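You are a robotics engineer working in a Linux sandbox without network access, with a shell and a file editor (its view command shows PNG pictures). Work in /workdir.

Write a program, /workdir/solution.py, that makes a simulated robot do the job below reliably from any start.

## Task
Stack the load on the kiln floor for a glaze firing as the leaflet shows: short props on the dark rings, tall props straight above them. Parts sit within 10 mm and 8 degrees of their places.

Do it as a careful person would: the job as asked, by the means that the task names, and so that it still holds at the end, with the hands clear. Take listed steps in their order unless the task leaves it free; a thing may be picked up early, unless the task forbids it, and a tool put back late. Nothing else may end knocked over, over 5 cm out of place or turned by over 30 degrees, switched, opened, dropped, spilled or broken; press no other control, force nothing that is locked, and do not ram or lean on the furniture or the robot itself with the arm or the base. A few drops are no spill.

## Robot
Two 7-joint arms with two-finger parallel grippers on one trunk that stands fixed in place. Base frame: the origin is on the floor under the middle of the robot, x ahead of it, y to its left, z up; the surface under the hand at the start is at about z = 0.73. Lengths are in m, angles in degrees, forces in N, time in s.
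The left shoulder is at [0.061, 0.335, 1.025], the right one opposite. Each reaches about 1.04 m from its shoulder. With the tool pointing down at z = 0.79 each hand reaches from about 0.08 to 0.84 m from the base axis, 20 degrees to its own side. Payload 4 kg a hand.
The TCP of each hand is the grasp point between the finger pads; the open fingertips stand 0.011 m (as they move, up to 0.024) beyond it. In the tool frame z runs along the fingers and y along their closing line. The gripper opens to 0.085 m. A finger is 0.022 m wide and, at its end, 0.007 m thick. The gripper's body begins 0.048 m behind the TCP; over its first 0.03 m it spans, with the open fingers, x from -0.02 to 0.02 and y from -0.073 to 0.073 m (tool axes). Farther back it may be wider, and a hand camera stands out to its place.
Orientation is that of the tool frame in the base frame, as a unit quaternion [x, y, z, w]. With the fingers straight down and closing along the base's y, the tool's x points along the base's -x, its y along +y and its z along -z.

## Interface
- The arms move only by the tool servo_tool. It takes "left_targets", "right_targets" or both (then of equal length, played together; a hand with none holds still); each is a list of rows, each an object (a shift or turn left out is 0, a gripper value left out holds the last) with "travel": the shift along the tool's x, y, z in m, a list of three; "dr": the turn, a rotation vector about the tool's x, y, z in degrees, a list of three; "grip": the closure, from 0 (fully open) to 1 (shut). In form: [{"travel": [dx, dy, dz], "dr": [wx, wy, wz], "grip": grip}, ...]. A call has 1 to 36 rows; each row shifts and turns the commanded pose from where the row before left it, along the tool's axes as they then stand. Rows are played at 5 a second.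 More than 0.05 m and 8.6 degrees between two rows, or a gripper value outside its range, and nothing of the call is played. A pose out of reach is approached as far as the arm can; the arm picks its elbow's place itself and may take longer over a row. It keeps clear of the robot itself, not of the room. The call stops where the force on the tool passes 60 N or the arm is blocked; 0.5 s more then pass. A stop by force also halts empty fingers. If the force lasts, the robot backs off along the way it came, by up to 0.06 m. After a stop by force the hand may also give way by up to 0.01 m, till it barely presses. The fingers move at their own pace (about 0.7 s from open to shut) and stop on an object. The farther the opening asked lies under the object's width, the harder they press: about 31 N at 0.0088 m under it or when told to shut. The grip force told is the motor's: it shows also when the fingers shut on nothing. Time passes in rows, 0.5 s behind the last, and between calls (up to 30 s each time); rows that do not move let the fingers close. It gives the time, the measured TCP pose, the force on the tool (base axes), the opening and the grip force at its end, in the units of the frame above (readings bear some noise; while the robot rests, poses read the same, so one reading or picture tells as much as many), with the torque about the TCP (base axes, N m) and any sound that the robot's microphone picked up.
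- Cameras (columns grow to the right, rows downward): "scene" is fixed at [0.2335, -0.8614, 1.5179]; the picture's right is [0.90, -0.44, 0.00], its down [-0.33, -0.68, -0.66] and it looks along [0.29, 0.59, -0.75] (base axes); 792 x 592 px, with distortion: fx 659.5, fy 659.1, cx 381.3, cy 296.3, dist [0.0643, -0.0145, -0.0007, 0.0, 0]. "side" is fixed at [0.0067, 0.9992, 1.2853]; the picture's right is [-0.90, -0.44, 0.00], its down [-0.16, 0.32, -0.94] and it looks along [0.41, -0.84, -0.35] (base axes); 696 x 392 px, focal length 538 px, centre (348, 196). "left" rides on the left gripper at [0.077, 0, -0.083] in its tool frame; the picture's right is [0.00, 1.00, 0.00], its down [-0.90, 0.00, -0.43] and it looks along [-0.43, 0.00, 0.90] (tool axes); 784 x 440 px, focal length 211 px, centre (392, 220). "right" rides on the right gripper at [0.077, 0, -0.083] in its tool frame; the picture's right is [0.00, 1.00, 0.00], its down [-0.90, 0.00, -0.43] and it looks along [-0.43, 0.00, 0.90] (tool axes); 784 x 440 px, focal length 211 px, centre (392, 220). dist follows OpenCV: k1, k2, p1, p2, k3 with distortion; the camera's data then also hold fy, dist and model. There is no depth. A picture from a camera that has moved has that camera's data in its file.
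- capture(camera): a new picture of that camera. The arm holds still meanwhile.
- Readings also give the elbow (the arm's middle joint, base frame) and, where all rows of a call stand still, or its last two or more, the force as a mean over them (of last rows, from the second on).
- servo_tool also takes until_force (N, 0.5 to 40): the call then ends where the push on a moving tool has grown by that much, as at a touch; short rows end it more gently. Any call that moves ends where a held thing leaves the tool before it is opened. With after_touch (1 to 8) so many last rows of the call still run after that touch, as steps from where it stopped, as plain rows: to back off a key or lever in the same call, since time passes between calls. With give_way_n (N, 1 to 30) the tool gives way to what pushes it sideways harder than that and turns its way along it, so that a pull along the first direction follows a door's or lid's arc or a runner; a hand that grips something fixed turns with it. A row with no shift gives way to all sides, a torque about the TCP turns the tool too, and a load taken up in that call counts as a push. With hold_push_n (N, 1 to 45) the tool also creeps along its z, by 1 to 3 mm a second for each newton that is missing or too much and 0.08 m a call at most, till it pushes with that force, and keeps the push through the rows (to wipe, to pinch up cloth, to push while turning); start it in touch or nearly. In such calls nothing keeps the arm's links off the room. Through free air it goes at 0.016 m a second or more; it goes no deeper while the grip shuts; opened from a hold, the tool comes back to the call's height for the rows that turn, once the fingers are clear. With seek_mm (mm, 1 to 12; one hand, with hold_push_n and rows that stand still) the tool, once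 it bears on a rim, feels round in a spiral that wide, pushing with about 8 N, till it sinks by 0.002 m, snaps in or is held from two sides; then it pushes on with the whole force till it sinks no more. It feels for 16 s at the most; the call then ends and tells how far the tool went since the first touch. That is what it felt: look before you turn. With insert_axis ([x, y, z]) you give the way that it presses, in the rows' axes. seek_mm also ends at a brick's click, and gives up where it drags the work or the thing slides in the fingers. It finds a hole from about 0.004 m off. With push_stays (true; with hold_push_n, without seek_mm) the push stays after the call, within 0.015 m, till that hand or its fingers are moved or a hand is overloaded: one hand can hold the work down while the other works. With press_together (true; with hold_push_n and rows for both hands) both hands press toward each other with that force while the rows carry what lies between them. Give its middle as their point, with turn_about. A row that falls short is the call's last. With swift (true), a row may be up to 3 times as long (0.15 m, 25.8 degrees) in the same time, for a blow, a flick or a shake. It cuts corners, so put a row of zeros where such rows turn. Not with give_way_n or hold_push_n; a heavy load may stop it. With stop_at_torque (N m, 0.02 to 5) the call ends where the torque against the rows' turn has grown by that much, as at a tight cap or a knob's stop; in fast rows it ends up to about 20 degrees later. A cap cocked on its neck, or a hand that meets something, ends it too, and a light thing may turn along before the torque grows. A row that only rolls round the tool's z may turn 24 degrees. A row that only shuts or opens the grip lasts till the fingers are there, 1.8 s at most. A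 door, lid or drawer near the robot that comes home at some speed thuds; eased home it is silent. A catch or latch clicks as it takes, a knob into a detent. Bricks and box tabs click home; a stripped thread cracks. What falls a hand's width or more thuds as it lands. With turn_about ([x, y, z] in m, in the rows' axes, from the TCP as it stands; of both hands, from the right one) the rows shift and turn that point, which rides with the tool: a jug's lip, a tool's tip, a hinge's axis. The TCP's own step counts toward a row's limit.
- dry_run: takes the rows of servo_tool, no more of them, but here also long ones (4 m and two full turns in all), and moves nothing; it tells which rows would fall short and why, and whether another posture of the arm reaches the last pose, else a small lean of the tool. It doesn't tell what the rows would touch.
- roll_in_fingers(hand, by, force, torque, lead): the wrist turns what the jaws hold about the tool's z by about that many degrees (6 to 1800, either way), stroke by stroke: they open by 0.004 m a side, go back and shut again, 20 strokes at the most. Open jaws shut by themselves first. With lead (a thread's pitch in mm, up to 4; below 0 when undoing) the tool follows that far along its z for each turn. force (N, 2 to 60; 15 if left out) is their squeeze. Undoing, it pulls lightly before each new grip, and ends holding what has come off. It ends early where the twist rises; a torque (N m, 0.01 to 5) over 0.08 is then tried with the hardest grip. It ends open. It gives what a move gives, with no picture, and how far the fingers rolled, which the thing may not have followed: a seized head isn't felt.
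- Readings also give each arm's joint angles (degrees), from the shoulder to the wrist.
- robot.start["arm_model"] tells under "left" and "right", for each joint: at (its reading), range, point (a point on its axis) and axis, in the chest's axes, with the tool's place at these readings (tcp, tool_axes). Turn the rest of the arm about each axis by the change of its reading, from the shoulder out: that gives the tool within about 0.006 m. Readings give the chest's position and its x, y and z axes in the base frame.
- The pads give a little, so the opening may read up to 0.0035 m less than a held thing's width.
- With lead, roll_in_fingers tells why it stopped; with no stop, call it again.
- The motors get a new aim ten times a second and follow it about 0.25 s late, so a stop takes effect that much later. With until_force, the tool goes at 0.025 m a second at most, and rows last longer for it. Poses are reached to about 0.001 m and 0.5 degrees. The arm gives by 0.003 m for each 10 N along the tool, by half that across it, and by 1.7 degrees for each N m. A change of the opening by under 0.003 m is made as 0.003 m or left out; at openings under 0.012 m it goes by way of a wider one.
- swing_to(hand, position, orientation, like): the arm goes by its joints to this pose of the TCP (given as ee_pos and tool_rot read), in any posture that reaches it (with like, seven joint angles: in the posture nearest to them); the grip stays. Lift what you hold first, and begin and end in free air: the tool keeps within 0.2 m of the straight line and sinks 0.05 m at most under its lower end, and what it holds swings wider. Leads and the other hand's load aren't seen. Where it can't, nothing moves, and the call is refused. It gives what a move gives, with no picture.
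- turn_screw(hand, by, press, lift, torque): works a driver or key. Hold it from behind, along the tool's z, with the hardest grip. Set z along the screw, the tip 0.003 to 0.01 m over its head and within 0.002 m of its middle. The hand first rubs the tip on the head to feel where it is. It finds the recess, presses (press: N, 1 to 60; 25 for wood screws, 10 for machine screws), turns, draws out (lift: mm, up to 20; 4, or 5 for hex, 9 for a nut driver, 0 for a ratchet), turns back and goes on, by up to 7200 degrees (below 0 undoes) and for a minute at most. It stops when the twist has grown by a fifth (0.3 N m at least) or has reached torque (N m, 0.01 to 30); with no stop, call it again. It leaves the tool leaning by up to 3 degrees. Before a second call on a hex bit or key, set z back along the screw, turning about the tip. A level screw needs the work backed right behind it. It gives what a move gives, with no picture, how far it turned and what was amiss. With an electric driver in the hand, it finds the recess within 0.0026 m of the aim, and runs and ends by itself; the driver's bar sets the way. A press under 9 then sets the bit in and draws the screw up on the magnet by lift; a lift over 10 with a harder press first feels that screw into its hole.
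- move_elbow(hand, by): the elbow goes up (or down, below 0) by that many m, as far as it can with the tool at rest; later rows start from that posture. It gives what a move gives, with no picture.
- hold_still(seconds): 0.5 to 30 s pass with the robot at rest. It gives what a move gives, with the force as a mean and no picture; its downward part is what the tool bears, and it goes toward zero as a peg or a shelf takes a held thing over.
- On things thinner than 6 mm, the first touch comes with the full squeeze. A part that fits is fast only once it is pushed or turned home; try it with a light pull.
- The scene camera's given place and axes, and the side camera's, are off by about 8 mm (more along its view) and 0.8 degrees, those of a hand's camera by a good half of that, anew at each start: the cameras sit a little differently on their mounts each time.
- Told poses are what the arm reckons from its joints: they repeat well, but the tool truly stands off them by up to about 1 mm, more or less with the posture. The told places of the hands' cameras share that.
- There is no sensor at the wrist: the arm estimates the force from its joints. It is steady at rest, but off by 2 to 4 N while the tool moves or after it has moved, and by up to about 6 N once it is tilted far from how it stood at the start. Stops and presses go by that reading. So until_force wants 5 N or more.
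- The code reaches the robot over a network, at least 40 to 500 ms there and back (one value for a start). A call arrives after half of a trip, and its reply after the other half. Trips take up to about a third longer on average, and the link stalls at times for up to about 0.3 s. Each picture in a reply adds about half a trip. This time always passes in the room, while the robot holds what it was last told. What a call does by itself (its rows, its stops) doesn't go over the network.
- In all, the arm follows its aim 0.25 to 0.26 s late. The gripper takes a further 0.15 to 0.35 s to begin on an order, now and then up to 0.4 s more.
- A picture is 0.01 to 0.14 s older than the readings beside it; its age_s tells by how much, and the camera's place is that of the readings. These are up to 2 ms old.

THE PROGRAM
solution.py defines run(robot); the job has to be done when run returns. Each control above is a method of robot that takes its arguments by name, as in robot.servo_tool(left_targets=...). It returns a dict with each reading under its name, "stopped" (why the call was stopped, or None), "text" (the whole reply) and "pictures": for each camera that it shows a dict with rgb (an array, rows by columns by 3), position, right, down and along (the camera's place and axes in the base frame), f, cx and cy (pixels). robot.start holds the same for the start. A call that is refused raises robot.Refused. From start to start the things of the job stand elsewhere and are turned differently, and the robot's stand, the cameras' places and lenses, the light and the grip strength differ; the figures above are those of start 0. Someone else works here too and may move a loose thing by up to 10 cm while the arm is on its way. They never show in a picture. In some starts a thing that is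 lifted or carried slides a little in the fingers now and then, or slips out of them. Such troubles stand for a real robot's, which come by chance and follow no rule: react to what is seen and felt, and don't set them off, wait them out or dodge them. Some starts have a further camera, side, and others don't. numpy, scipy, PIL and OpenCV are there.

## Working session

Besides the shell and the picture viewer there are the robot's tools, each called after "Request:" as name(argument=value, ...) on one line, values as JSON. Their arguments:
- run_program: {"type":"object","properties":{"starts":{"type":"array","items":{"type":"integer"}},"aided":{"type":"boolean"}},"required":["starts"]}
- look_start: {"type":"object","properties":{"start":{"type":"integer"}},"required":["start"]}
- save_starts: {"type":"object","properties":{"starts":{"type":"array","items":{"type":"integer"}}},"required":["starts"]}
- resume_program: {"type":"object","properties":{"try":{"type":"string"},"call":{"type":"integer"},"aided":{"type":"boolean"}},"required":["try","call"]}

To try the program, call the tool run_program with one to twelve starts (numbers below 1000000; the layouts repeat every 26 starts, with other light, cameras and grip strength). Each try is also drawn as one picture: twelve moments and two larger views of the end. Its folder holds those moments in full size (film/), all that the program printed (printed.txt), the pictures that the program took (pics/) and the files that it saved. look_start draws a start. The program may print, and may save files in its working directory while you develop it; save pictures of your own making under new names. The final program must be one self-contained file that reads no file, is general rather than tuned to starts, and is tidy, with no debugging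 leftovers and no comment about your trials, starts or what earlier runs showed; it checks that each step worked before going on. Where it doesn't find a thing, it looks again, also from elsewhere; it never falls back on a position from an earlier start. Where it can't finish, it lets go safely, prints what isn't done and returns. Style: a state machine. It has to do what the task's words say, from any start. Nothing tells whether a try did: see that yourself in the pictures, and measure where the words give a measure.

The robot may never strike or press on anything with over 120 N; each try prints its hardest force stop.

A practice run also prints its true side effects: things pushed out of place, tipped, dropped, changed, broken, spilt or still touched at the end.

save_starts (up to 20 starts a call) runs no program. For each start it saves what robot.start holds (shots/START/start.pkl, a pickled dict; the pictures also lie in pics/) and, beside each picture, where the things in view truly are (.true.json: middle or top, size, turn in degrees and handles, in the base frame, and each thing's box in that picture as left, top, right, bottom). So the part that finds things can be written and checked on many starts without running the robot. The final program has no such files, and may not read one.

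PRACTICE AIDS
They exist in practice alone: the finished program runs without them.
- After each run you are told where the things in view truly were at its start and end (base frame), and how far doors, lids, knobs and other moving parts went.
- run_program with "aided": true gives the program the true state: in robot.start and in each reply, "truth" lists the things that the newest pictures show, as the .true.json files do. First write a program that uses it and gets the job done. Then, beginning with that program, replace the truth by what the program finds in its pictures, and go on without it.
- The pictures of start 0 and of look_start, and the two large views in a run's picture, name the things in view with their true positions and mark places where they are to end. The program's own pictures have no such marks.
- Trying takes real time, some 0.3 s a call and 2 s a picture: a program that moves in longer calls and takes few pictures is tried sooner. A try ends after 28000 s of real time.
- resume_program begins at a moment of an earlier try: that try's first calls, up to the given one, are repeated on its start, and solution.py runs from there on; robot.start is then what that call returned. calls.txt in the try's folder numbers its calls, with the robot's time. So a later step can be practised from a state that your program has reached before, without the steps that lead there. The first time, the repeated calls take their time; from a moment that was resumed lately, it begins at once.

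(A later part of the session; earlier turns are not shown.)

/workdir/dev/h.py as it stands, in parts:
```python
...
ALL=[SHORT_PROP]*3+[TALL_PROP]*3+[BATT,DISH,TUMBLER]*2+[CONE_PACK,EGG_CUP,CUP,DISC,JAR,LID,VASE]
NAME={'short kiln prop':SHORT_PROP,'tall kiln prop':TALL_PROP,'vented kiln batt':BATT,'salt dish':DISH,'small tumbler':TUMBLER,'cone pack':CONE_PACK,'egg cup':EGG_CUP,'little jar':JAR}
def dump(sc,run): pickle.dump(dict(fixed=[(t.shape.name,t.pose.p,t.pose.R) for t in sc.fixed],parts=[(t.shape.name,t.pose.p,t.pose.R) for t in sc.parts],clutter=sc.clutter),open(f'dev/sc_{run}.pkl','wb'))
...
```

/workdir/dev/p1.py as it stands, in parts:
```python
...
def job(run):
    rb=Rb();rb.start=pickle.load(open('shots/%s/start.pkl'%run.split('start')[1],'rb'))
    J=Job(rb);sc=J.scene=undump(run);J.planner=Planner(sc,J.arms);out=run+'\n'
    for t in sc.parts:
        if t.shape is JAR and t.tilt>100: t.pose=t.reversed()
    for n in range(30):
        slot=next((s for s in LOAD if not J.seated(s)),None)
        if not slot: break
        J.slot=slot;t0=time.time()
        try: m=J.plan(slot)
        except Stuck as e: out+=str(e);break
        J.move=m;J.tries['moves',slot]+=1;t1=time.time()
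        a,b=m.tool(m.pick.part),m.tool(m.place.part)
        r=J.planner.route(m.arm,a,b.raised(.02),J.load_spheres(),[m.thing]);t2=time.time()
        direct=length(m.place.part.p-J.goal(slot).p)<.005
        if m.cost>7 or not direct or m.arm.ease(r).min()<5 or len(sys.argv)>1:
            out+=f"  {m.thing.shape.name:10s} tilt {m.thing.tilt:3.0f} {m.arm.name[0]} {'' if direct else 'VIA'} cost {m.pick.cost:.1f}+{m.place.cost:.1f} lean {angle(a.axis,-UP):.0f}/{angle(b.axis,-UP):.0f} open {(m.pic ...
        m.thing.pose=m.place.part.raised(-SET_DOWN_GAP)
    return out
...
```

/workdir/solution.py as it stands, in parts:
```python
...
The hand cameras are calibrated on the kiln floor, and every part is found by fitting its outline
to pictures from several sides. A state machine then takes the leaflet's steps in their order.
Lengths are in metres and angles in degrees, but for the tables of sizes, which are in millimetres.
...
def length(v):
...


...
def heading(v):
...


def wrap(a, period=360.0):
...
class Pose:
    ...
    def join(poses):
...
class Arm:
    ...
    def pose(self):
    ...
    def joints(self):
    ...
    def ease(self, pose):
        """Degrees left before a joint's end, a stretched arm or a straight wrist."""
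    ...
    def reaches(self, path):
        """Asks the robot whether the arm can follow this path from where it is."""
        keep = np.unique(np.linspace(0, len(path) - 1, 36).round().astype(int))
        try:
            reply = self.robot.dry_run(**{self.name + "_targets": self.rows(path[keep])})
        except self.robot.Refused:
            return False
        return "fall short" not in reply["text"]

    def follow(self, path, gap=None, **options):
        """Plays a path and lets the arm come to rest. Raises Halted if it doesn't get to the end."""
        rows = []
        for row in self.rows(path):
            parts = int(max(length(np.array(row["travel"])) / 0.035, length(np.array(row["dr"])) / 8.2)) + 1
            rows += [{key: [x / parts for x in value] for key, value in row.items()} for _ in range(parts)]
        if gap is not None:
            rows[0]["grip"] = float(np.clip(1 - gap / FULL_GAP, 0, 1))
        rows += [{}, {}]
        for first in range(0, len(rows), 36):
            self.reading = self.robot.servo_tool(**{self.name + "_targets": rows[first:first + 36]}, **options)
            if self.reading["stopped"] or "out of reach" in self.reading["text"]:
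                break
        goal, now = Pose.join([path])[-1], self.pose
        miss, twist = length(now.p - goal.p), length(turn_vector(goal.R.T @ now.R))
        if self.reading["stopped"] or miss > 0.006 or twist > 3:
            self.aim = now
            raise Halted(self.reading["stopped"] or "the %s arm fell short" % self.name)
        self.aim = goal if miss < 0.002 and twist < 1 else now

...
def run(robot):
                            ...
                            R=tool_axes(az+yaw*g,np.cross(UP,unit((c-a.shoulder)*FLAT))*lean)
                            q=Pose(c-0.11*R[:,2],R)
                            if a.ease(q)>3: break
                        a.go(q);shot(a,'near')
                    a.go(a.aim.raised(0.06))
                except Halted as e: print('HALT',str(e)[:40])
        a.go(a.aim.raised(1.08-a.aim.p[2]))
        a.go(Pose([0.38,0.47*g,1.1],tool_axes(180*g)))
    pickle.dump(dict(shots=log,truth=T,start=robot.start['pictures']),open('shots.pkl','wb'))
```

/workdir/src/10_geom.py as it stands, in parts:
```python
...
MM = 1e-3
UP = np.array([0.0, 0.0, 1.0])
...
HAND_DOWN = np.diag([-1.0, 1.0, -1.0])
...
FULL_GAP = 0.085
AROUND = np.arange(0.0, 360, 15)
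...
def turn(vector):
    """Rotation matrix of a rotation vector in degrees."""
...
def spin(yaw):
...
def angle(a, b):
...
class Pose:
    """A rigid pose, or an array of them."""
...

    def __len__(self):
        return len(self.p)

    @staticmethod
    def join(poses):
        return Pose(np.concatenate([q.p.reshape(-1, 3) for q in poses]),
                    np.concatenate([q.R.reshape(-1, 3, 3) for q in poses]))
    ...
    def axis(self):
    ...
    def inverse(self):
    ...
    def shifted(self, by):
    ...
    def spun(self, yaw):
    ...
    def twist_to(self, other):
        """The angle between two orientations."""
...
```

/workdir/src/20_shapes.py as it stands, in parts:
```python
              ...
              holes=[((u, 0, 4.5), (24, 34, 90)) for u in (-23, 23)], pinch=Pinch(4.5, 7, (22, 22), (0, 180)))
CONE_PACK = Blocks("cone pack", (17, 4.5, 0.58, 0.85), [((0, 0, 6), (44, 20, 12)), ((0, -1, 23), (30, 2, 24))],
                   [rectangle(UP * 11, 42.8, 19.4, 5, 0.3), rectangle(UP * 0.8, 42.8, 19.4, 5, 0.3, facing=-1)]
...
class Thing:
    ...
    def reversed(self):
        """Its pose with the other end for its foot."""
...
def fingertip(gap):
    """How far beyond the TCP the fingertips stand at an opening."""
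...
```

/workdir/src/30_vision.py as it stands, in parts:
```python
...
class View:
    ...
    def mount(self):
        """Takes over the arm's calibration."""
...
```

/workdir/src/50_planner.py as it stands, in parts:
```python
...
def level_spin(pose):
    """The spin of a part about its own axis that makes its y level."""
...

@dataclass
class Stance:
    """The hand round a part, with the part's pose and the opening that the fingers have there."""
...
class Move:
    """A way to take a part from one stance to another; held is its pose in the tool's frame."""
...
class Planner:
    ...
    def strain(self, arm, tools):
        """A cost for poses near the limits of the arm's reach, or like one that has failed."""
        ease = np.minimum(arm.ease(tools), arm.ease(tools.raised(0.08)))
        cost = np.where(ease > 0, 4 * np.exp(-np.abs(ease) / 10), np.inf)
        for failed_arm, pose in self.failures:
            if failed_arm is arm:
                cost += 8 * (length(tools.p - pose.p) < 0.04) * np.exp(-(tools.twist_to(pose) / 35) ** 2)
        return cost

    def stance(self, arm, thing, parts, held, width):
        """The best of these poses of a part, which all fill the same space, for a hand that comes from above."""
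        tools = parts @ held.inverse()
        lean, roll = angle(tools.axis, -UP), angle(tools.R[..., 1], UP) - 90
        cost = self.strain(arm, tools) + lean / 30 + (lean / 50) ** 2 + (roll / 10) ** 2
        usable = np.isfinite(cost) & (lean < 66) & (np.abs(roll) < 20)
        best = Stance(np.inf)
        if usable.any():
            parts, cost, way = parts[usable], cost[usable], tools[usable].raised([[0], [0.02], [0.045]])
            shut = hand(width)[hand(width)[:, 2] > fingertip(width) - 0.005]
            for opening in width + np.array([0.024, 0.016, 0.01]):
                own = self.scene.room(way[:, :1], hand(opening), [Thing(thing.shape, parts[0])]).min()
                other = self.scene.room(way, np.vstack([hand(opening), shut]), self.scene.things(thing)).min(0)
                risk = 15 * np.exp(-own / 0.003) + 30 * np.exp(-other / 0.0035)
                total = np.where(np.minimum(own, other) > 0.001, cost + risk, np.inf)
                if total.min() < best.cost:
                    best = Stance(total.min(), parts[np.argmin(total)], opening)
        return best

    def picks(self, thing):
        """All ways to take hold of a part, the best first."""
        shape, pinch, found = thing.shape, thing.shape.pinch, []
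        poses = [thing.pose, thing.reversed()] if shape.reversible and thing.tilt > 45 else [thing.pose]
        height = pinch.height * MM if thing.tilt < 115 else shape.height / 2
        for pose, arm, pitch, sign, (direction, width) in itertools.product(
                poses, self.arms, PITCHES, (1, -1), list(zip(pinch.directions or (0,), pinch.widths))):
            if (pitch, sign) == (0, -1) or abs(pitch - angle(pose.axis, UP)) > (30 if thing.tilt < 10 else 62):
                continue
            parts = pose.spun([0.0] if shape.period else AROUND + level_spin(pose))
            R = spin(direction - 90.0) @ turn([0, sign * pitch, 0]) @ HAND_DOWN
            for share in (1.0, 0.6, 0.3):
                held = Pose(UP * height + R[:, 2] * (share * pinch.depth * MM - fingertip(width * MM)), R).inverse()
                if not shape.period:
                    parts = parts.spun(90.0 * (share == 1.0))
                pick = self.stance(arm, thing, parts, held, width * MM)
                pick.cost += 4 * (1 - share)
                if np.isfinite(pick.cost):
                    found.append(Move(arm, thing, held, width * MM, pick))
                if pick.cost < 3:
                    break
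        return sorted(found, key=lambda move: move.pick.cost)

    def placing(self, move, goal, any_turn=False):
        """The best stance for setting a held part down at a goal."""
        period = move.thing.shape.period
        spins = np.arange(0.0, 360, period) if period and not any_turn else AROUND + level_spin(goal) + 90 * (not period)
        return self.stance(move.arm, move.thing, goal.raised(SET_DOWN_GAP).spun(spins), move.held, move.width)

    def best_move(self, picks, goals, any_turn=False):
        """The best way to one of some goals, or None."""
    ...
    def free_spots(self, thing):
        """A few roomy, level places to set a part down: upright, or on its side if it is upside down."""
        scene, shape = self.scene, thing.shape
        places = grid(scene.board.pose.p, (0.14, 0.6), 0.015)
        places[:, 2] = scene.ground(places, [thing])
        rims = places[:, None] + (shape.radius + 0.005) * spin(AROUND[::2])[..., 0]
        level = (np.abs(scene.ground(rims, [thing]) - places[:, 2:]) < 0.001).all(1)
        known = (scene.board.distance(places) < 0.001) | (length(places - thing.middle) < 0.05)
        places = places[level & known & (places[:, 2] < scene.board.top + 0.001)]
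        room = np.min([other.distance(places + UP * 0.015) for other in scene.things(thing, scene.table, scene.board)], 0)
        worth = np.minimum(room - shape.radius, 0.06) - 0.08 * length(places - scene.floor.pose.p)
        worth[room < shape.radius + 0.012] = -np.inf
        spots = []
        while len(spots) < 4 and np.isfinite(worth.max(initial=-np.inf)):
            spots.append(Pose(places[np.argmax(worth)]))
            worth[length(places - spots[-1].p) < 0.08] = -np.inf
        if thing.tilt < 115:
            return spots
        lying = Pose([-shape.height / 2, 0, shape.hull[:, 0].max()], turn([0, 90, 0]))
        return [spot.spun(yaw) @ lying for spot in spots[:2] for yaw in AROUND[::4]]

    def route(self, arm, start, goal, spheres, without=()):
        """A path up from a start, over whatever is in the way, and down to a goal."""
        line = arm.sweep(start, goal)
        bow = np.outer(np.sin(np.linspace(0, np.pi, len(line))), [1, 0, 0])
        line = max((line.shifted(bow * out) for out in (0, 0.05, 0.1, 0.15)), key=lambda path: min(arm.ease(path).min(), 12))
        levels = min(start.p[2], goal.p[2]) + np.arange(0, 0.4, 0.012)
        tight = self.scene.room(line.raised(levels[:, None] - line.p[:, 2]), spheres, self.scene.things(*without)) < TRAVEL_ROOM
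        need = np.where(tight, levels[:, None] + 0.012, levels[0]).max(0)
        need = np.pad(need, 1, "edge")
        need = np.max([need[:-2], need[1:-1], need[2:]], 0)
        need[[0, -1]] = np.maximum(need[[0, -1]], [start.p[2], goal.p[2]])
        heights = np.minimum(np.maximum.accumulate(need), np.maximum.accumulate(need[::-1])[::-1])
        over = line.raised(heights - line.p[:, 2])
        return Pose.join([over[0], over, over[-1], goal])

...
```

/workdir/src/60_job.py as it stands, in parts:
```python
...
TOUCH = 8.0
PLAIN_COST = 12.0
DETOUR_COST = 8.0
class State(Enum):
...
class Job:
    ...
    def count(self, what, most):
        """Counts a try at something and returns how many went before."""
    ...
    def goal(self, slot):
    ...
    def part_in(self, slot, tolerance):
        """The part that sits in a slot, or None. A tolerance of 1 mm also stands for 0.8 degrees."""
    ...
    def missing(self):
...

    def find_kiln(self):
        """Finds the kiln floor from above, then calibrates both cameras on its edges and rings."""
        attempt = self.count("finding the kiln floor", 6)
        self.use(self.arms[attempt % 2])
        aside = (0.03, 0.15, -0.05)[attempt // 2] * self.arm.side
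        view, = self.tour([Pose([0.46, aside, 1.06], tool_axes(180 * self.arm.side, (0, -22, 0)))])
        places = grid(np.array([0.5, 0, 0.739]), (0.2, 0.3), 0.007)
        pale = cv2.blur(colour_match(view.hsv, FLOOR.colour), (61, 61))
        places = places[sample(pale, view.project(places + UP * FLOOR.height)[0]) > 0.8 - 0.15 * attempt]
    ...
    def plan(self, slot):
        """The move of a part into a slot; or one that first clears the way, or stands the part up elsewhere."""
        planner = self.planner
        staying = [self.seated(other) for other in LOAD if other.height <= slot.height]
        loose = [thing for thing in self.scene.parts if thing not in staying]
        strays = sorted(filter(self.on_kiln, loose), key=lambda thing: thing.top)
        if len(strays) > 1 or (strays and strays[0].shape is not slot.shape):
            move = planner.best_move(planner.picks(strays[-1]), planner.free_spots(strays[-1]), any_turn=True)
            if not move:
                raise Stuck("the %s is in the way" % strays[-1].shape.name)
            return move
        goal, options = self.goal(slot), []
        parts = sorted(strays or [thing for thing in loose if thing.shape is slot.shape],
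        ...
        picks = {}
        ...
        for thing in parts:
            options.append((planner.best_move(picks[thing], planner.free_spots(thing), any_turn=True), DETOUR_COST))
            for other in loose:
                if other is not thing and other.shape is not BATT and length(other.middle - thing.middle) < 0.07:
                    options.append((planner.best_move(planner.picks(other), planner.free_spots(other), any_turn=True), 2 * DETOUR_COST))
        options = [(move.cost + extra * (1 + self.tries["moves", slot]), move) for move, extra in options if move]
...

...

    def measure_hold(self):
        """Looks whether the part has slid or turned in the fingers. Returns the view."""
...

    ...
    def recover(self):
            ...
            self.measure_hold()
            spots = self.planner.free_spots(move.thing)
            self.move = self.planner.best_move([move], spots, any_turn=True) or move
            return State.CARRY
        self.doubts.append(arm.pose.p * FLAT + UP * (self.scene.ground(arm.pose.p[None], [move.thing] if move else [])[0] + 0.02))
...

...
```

View /workdir/view/a.png

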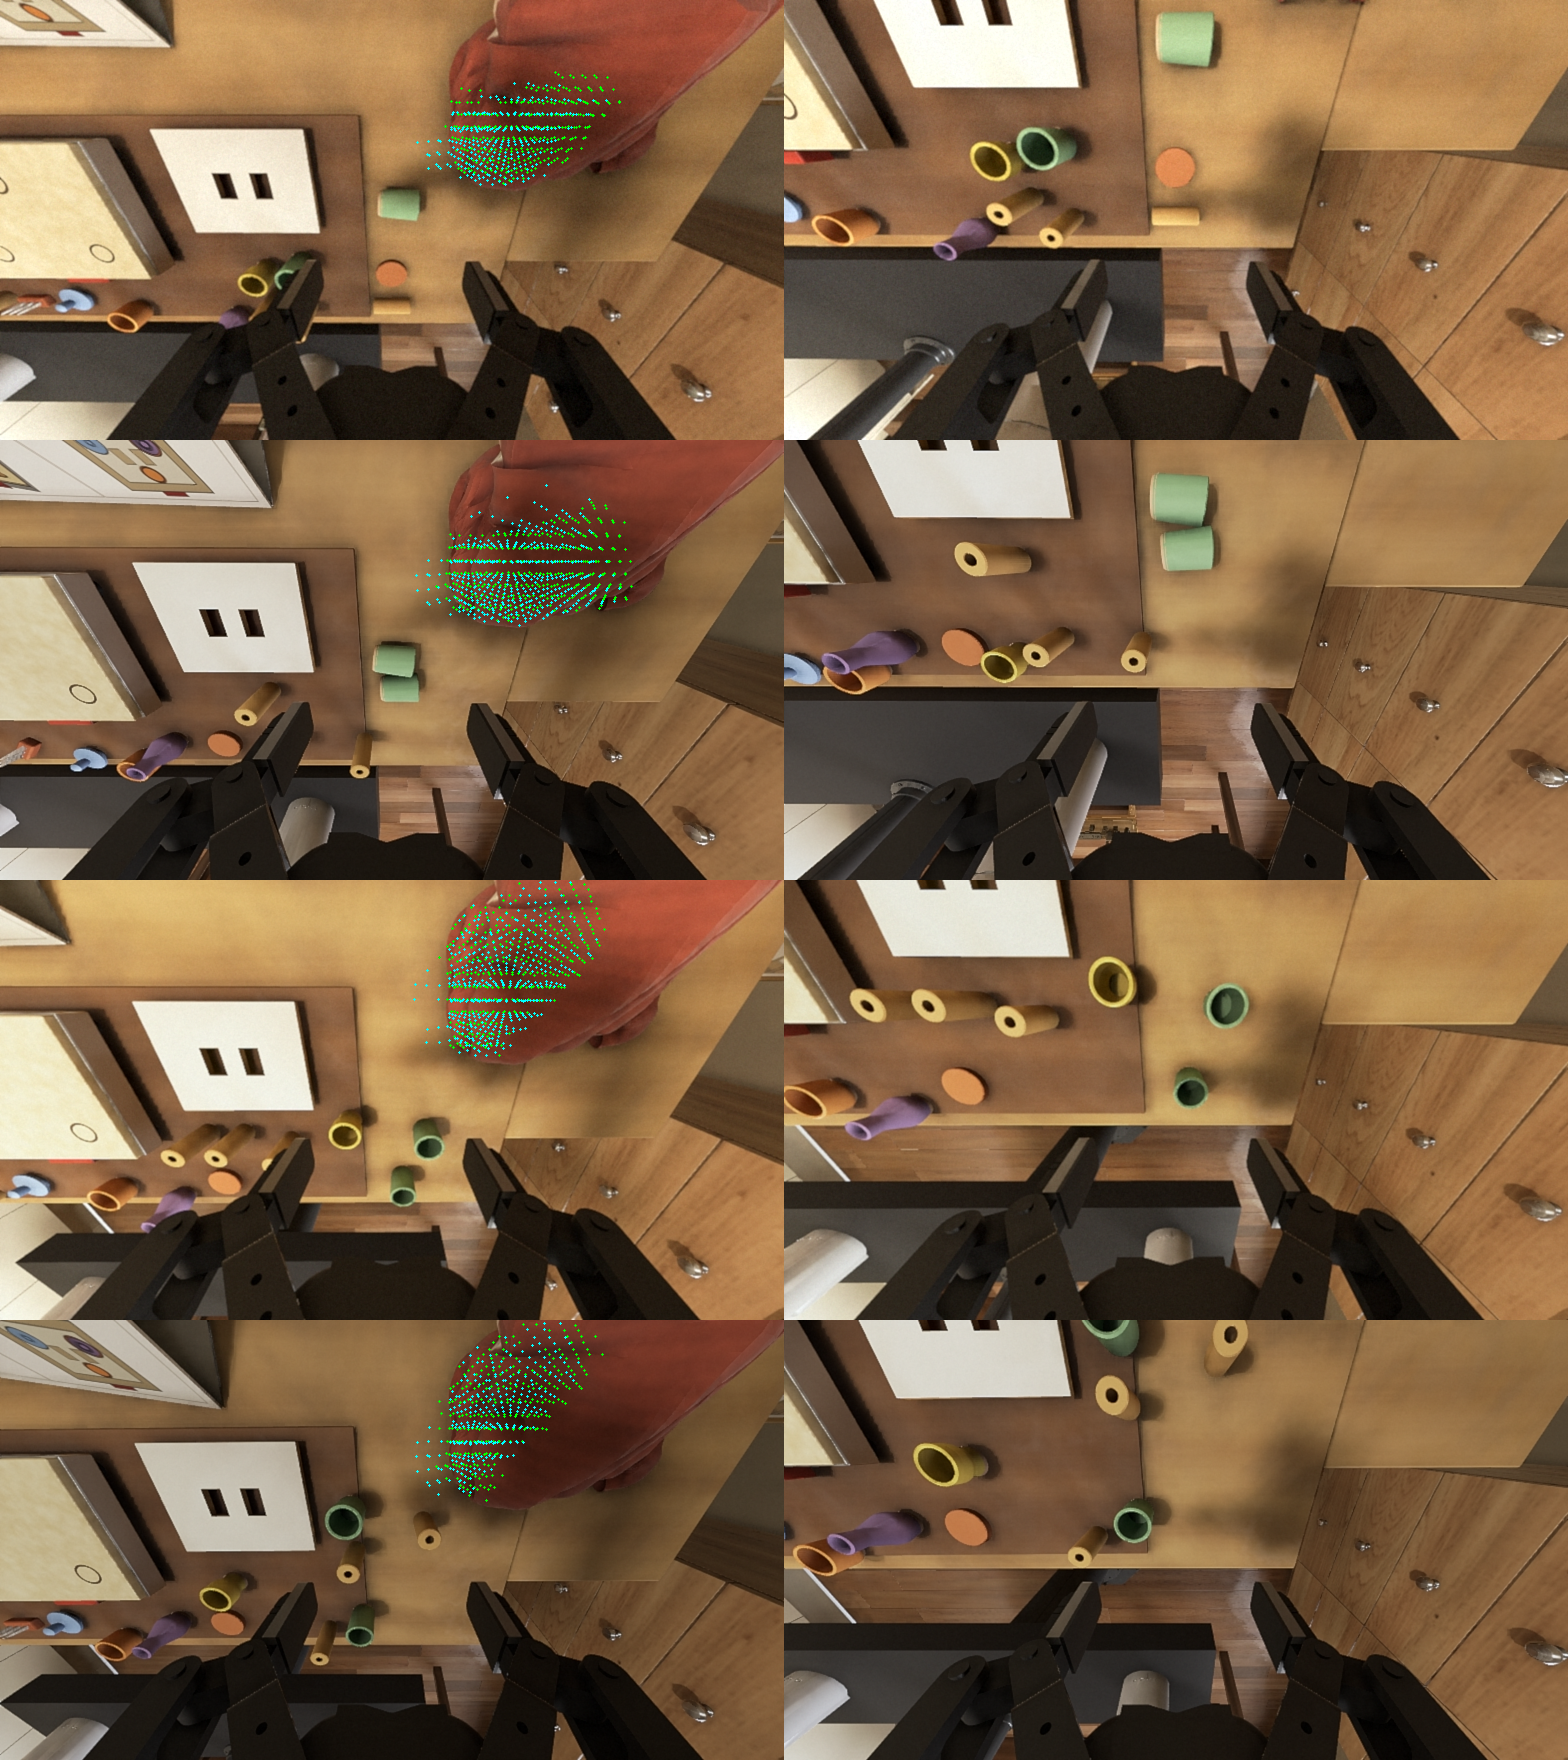

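```bash
cd /workdir && cat > dev/ed.py <<'EOF'
def sub(f,a,b):
    f='src/'+[n for n in __import__('os').listdir('src') if n.startswith(str(f))][0]
    s=open(f).read(); assert s.count(a)==1,(f,a,s.count(a)); open(f,'w').write(s.replace(a,b))
def between(f,a,b,new):
    f='src/'+[n for n in __import__('os').listdir('src') if n.startswith(str(f))][0]
    s=open(f).read(); assert s.count(a)==1,(f,a,s.count(a)); i=s.index(a); j=s.index(b,i+1) if b else len(s); open(f,'w').write(s[:i]+new+s[j:])
EOF
python3 - <<'EOF'
exec(open('dev/ed.py').read())
between(50,'    def picks(self, thing):','    def placing(','''    def picks(self, thing, pose=None, pitches=PITCHES):
        """Ways to take hold of a part where it is, or in another pose; the best first. A pitch is
        the angle between the fingers and the part's axis."""
        shape, pinch, found = thing.shape, thing.shape.pinch, []
        there = Thing(shape, pose or thing.pose)
        ends = [there.pose, there.reversed()] if shape.reversible and there.tilt > 45 else [there.pose]
        height = pinch.height * MM if there.tilt < 115 else shape.height / 2
        for end, arm, pitch, sign, (direction, width) in itertools.product(
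                ends, self.arms, pitches, (1, -1), list(zip(pinch.directions or (0,), pinch.widths))):
            if (pitch, sign) == (0, -1) or abs(pitch - angle(end.axis, UP)) > (30 if there.tilt < 10 else 62):
                continue
            parts = end.spun([0.0] if shape.period else AROUND + level_spin(end))
            R = spin(direction - 90.0) @ turn([0, sign * pitch, 0]) @ HAND_DOWN
            for share in (1.0, 0.6, 0.3):
                held = Pose(UP * height + R[:, 2] * (share * pinch.depth * MM - fingertip(width * MM)), R).inverse()
                pick = self.stance(arm, thing, parts, held, width * MM)
                pick.cost += 4 * (1 - share)
                if np.isfinite(pick.cost):
                    found.append(Move(arm, thing, held, width * MM, pick))
                if pick.cost < 4:
                    break
        return sorted(found, key=lambda move: move.pick.cost)

''')
sub(50,'AROUND + level_spin(goal) + 90 * (not period)','AROUND + level_spin(goal)')
sub(50,'''"""A few roomy, level places to set a part down: upright, or on its side if it is upside down."""''','''"""A few roomy, level places to set a part down."""''')
between(50,'''        if thing.tilt < 115:
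            return spots''','    def route(','''        return spots

    def aside(self, thing, picks):
        """The best move of a part to a free spot, or None. It is to stand there; failing that, to
        lie so that it can be stood up next."""
        spots = self.free_spots(thing)
        move = self.best_move(picks, spots, any_turn=True)
        if thing.tilt < 45 or (move and move.cost < 20):
            return move
        lying = Pose([-thing.shape.height / 2, 0, thing.shape.hull[:, 0].max()], turn([0, 90, 0]))
        goals = [spot.spun(yaw) @ lying for spot in spots for yaw in AROUND[::3]]
        goals.sort(key=lambda goal: min((pick.pick.cost for pick in self.picks(thing, goal, (52,))), default=np.inf))
        other = self.best_move(picks, goals[:5], any_turn=True)
        return other if other and (not move or other.cost + 8 < move.cost) else move

''')
sub(10,'''    def __len__(self):
        return len(self.p)
''','''    def __len__(self):
        return len(self.p)

    def __bool__(self):
        return True
''')
sub(60,'planner.best_move(planner.picks(strays[-1]), planner.free_spots(strays[-1]), any_turn=True)','planner.aside(strays[-1], planner.picks(strays[-1]))')
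sub(60,'planner.best_move(picks[thing], planner.free_spots(thing), any_turn=True)','planner.aside(thing, picks[thing])')
sub(60,'planner.best_move(planner.picks(other), planner.free_spots(other), any_turn=True)','planner.aside(other, planner.picks(other))')
sub(60,'''            spots = self.planner.free_spots(move.thing)
            self.move = self.planner.best_move([move], spots, any_turn=True) or move
''','''            self.move = self.planner.aside(move.thing, [move]) or move
''')
sub(60,'PLAIN_COST = 12.0','PLAIN_COST = 14.0')
EOF
sed -i 's/m.cost>7 or/m.cost>12 or/' dev/p1.py; OMP_NUM_THREADS=1 timeout 550 python3 dev/p1.py
```

```text
008_start1
008_start3
  tumbler    tilt  87 r VIA cost 4.0+4.7 lean 33/30 open 24/24 ease 24/9/8 top 0.94 t 3.3 0.0
012_start2
012_start4
no way to get the tumbler into its place012_start6
012_start8
012_start9
  tall prop  tilt  90 r  cost 5.5+3.4 lean 38/52 open 24/24 ease 44/5/27 top 0.99 t 1.3 0.0
012_start11
012_start13
012_start15
  salt dish  tilt  30 l VIA cost 8.6+2.2 lean 18/38 open 24/24 ease 51/40/49 top 0.88 t 7.7 0.0
012_start16
  tumbler    tilt  86 r VIA cost 1.7+2.9 lean 4/0 open 24/24 ease 28/9/5 top 0.82 t 3.0 0.0
012_start20
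```

```bash
cd /workdir && python3 - <<'EOF'
exec(open('dev/ed.py').read())
between(50,'    def picks(self, thing, pose','    def placing(','''    def picks(self, thing, pose=None, pitches=PITCHES):
        """Ways to take hold of a part where it is, or in another pose; the best first."""
        shape, found = thing.shape, []
        there = Thing(shape, pose or thing.pose)
        for end, arm in itertools.product([there.pose, there.reversed()][:1 + (shape.reversible and there.tilt > 45)], self.arms):
            parts = end.spun([0.0] if shape.period else AROUND + level_spin(end))
            for tool, depth, width in holds(shape, angle(end.axis, UP), pitches):
                for share in (1.0, 0.6, 0.3):
                    held = tool.shifted(tool.axis * (share * depth - fingertip(width))).inverse()
                    pick = self.stance(arm, thing, parts, held, width)
                    pick.cost += 4 * (1 - share)
                    if np.isfinite(pick.cost):
                        found.append(Move(arm, thing, held, width, pick))
                    if pick.cost < 4:
                        break
        return sorted(found, key=lambda move: move.pick.cost)

''')
sub(50,'''@dataclass
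class Stance:''','''def holds(shape, tilt, pitches):
    """Ways to pinch a tilted or upright part: the pinched point with the tool's axes, in the part's
    frame, the depth of the fingertips beyond it, and the width. A pitch is the angle between the
    fingers and the part's axis. A lying part may also be taken by its two ends."""
    pinch = shape.pinch
    point = UP * pinch.height * MM if tilt < 115 else shape.middle
    for pitch in sorted({sign * pitch for pitch in pitches for sign in (1, -1)}):
        if abs(abs(pitch) - tilt) <= (30 if tilt < 10 else 62):
            for direction, width in zip(pinch.directions or (0,), pinch.widths):
                yield Pose(point, spin(direction - 90.0) @ turn([0, pitch, 0]) @ HAND_DOWN), pinch.depth * MM, width * MM
    if abs(tilt - 90) < 15 and 90 in pitches and not shape.period:
        for sign in (1, -1):
            yield Pose(shape.middle, np.array([[0, 0, 1], [sign, 0, 0], [0, sign, 0]])), 0.007, shape.height


@dataclass
class Stance:''')
sub(50,'for opening in width + np.array([0.024, 0.016, 0.01]):','for opening in np.minimum(width + np.array([0.024, 0.016, 0.01]), FULL_GAP):')
EOF
OMP_NUM_THREADS=1 timeout 550 python3 dev/p1.py 4 15 | grep -v "tilt   0.*cost [012]\..+[012]\."
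```

```text
012_start4
  salt dish  tilt  31 l  cost 1.7+0.9 lean 16/15 open 24/24 ease 17/19/42 top 0.89 t 0.4 0.0
  tumbler    tilt  87 r VIA cost 3.2+0.6 lean 3/0 open 24/24 ease 7/15/32 top 0.96 t 12.9 0.0
  tumbler    tilt  90 r  cost 5.7+2.4 lean 52/38 open 24/24 ease 36/7/43 top 0.92 t 0.8 0.0
  tumbler    tilt  88 r VIA cost 4.1+0.6 lean 2/0 open 24/24 ease 1/2/32 top 0.96 t 3.2 0.0
  tumbler    tilt  90 r  cost 4.4+3.4 lean 38/52 open 24/24 ease 39/10/39 top 0.98 t 0.7 0.0
012_start15
  short prop tilt  89 l VIA cost 9.3+0.4 lean 1/0 open 24/24 ease 19/25/45 top 0.87 t 8.3 0.0
  short prop tilt  90 r  cost 5.2+3.8 lean 30/60 open 24/24 ease 47/36/37 top 0.90 t 1.8 0.0
  salt dish  tilt  30 l  cost 1.1+1.2 lean 15/15 open 24/24 ease 35/39/51 top 0.86 t 0.4 0.0
```

```bash
cd /workdir && python3 - <<'EOF'
exec(open('dev/ed.py').read())
sub(50,'4 * np.exp(-np.abs(ease) / 10), np.inf)','4 * np.exp(-np.abs(ease) / 10) + 6 * np.exp(-np.abs(ease) / 3), np.inf)')
EOF
cat > dev/dbg.py <<'EOF'


import pickle, time, traceback
LOG = []; SHOTS = []; J = None; TRUTH = []
NAME = {'short kiln prop': SHORT_PROP, 'tall kiln prop': TALL_PROP, 'vented kiln batt': BATT, 'salt dish': DISH, 'small tumbler': TUMBLER, 'cone pack': CONE_PACK, 'egg cup': EGG_CUP, 'little jar': JAR}
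def log(*a): LOG.append(' '.join(str(x) for x in a))
def mm(v): return str(np.round(np.array(v) * 1e3, 1).tolist()).replace(' ', '')
def terr(t):
    c = [q for q in TRUTH if NAME.get(q['name']) is t.shape]
    if not c: return ''
    q = min(c, key=lambda q: length(t.middle - q['centre']))
    s = ' err' + mm(t.middle - q['centre']) + ' tilt %.0f/%s' % (t.tilt, q['tilt'])
    if t.shape.period: s += ' dyaw %.1f' % wrap(heading(t.pose.R[:, 0]) - q['yaw'], t.shape.period)
    return s
class Spy:
    def __init__(s, r): s.r = r; s.start = r.start; s.Refused = r.Refused; s.n = 0; s.t = 0; s.pics = 0
    def __getattr__(s, name):
        def call(**k):
            s.n += 1
            out = getattr(s.r, name)(**k); s.t = out.get('t', s.t)
            if name == 'capture':
                s.pics += 1; TRUTH[:] = out.get('truth') or []
                a = J.arm; sc = J.scene
                SHOTS.append(dict(n=s.n, cam=a.name, state=J.now, tool=(a.pose.p, a.pose.R), gap=a.gap, mount=a.mount.copy(), truth=list(TRUTH),
                                  pic={k: v for k, v in out['pictures'][a.name].items() if k != 'rgb'},
                                  things=[(t.shape.name, t.pose.p, t.pose.R) for t in sc.things()] if sc else [], clutter=np.float16(sc.clutter) if sc else None,
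                                  focus=sc.things().index(J.move.thing) if J.move and J.move.thing in sc.things() else None,
                                  held=(J.move.held.p, J.move.held.R) if J.move else None))
                log('    pic', len(SHOTS) - 1, 'call', s.n)
            elif name == 'dry_run':
                if 'fall short' in out['text']: log('    dry:', out['text'][:200].replace('\n', ' '))
            elif out.get('stopped') or 'out of reach' in out['text'] or 'sound' in out['text'].lower() or 'heard' in out['text'].lower():
                log('    call', s.n, name, 'stopped:', out.get('stopped'), '|', [l for l in out['text'].split('\n') if not l.startswith(('left_', 'right_', 'chest', 't:'))])
            return out
        return call
_fit = fit; DEPTH = [0]
def fit(thing, views, others, *a, **k):
    s = _fit(thing, views, others, *a, **k)
    caller = __import__('sys')._getframe(1).f_code.co_name
    if caller in ('recheck', 'review', 'grasp', 'measure_hold') or (caller == '<genexpr>' and J.now == 'inspect'):
        if caller != 'recheck' or thing is J.move.thing or (s.shown > .6 and s.quality < .45):
            log('      fit', caller, thing.shape.name, 'q %.2f/%.2f shown %.1f' % (s.edges, s.colour, s.shown), 'moved', mm(s.thing.middle - thing.middle), '%.1f' % s.thing.pose.twist_to(thing.pose), terr(s.thing))
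    return s
def wrapstate(name):
    f = getattr(Job, name)
    def g(self):
        self.now = name; t0 = time.process_time(); log('%s t=%.0f call %d' % (name.upper(), self.robot.t, self.robot.n))
        try: r = f(self)
        except (Halted, Stuck) as e: log('  !!', type(e).__name__, e); raise
        m = self.move
        if name == 'choose' and r in (State.APPROACH, State.CHOOSE):
            a, b = m.tool(m.pick.part), m.tool(m.place.part)
            log('  plan', m.thing.shape.name, mm(m.thing.middle), 'tilt %.0f' % m.thing.tilt, m.arm.name, 'VIA' * int(length(m.place.part.p - self.goal(self.slot).p) > .005), mm(m.place.part.p), 'cost %.1f+%.1f lean %.0f/%.0f open %.0f/%.0f ease %.0f/%.0f' % (m.pick.cost, m.place.cost, angle(a.axis, -UP), angle(b.axis, -UP), (m.pick.opening - m.width) * 1e3, (m.place.opening - m.width) * 1e3, m.arm.ease(a), m.arm.ease(b)))
        if name in ('grasp', 'carry'): log('  gap %.1f of %.1f' % (self.arm.gap * 1e3, m.width * 1e3), 'q', self.arm.joints.round().tolist())
        if name == 'find_kiln' and self.scene: log('  floor', mm(self.scene.floor.pose.p), heading(self.scene.floor.pose.R[:, 0]).round(1), [(a.mount * [1e3, 1e3, 1e3, 1, 1, 1]).round(1).tolist() for a in self.arms])
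        if name in ('survey', 'inspect') and self.missing(): log('  missing', [s.name for s in self.missing()])
        if time.process_time() - t0 > 4: log('  cpu %.0f' % (time.process_time() - t0))
        return r
    setattr(Job, name, g)
for st in State:
    if st is not State.DONE: wrapstate(st.name.lower())
_cal = calibrate
def calibrate(*a):
    r = _cal(*a); log('  calibrate %.2f' % r); return r
def run(robot):
    global J
    t0 = time.time(); J = Job(Spy(robot))
    try: J.run()
    except Exception: log(traceback.format_exc()); print(traceback.format_exc()[-600:])
    finally:
        if J.scene:
            for s in LOAD:
                t = J.part_in(s, .02)
                if t: log('END', s.shape.name, mm(J.scene.floor.pose.R.T @ (t.pose.p - J.goal(s).p)), '%.1f' % t.tilt)
        print('t %.0f calls %d pics %d real %.0f cpu %.0f' % (J.robot.t, J.robot.n, J.robot.pics, time.time() - t0, time.process_time()))
        open('log.txt', 'w').write('\n'.join(LOG) + '\n'); pickle.dump(SHOTS, open('shots.pkl', 'wb'))
EOF
cat > build.sh <<'EOF'
#!/bin/sh
cd /workdir; cat src/[1-6]*.py > solution.py
[ "$1" = dbg ] && cat dev/dbg.py >> solution.py
python3 -m py_compile solution.py && wc -l solution.py
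EOF
chmod +x build.sh; ./build.sh dbg
```

```text
1650 solution.py
```

Request:
run_program(starts=[0], aided=true)

```text
start 0: the program ran to its end; ended at 1180 s after 556 calls; force stops 0; side effects: none; picture: runs/013_start0/film.png
truly, at the start (base frame, m): kiln floor middle [0.563, -0.1, 0.761], turned -90.0 degrees; short kiln prop middle [0.595, 0.281, 0.76], turned 114.0 degrees; short kiln prop middle [0.5, 0.277, 0.76], turned 127.0 degrees; short kiln prop middle [0.599, 0.043, 0.76], turned 8.0 degrees; vented kiln batt middle [0.605, 0.155, 0.751], turned -90.0 degrees; tall kiln prop middle [0.443, -0.616, 0.761], turned -114.0 degrees; tall kiln prop middle [0.409, -0.357, 0.77], turned 71.0 degrees; tall kiln prop middle [0.684, -0.519, 0.761], turned 37.0 degrees; vented kiln batt middle [0.605, -0.355, 0.751], turned -90.0 degrees; salt dish middle [0.416, 0.295, 0.752], turned -89.0 degrees; small tumbler middle [0.394, -0.479, 0.764], turned 40.0 degrees; salt dish middle [0.486, 0.193, 0.752], turned 13.0 degrees; small tumbler middle [0.48, -0.38, 0.764], turned -90.0 degrees; cone pack middle [0.39, 0.091, 0.756], turned -156.0 degrees; egg cup middle [0.469, -0.286, 0.76], turned -46.0 degrees; little jar middle [0.48, 0.09, 0.76], turned -90.0 degrees
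truly, at the end (base frame, m): kiln floor middle [0.563, -0.1, 0.761], turned -90.0 degrees; short kiln prop middle [0.618, -0.101, 0.805], turned 12.0 degrees; short kiln prop middle [0.521, -0.166, 0.805], turned 10.0 degrees; short kiln prop middle [0.522, -0.035, 0.805], turned 100.0 degrees; vented kiln batt middle [0.57, -0.101, 0.901], turned -90.0 degrees; tall kiln prop middle [0.618, -0.099, 0.866], turned -58.0 degrees; tall kiln prop middle [0.524, -0.034, 0.866], turned 1.0 degrees; tall kiln prop middle [0.524, -0.167, 0.866], turned -135.0 degrees; vented kiln batt middle [0.571, -0.101, 0.83], turned -90.0 degrees; salt dish middle [0.6, -0.158, 0.797], turned -20.0 degrees; small tumbler middle [0.6, -0.157, 0.86], turned 0.0 degrees; salt dish middle [0.599, -0.042, 0.797], turned 60.0 degrees; small tumbler middle [0.6, -0.042, 0.86], turned 106.0 degrees; cone pack middle [0.53, -0.101, 0.801], turned -90.0 degrees; egg cup middle [0.529, -0.1, 0.856], turned -60.0 degrees; little jar middle [0.597, -0.042, 0.927], turned -154.0 degrees
Halted in SET_DOWN: the cone pack has turned in the fingers
Halted in SET_DOWN: stopped in row 3 (right hand): the force on the tool changed by as much as was asked; the commanded pose now lies on the row's line, as far along as the tool got
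Halted in SET_DOWN: the cone pack has turned in the fingers
Halted in SET_DOWN: the cone pack has turned in the fingers
Halted in SET_DOWN: the cone pack has turned in the fingers
Halted in SET_DOWN: the cone pack has turned in the fingers
The load is stacked.
t 1180 calls 556 pics 194 real 749 cpu 50
```

View /workdir/runs/013_start0/film.png

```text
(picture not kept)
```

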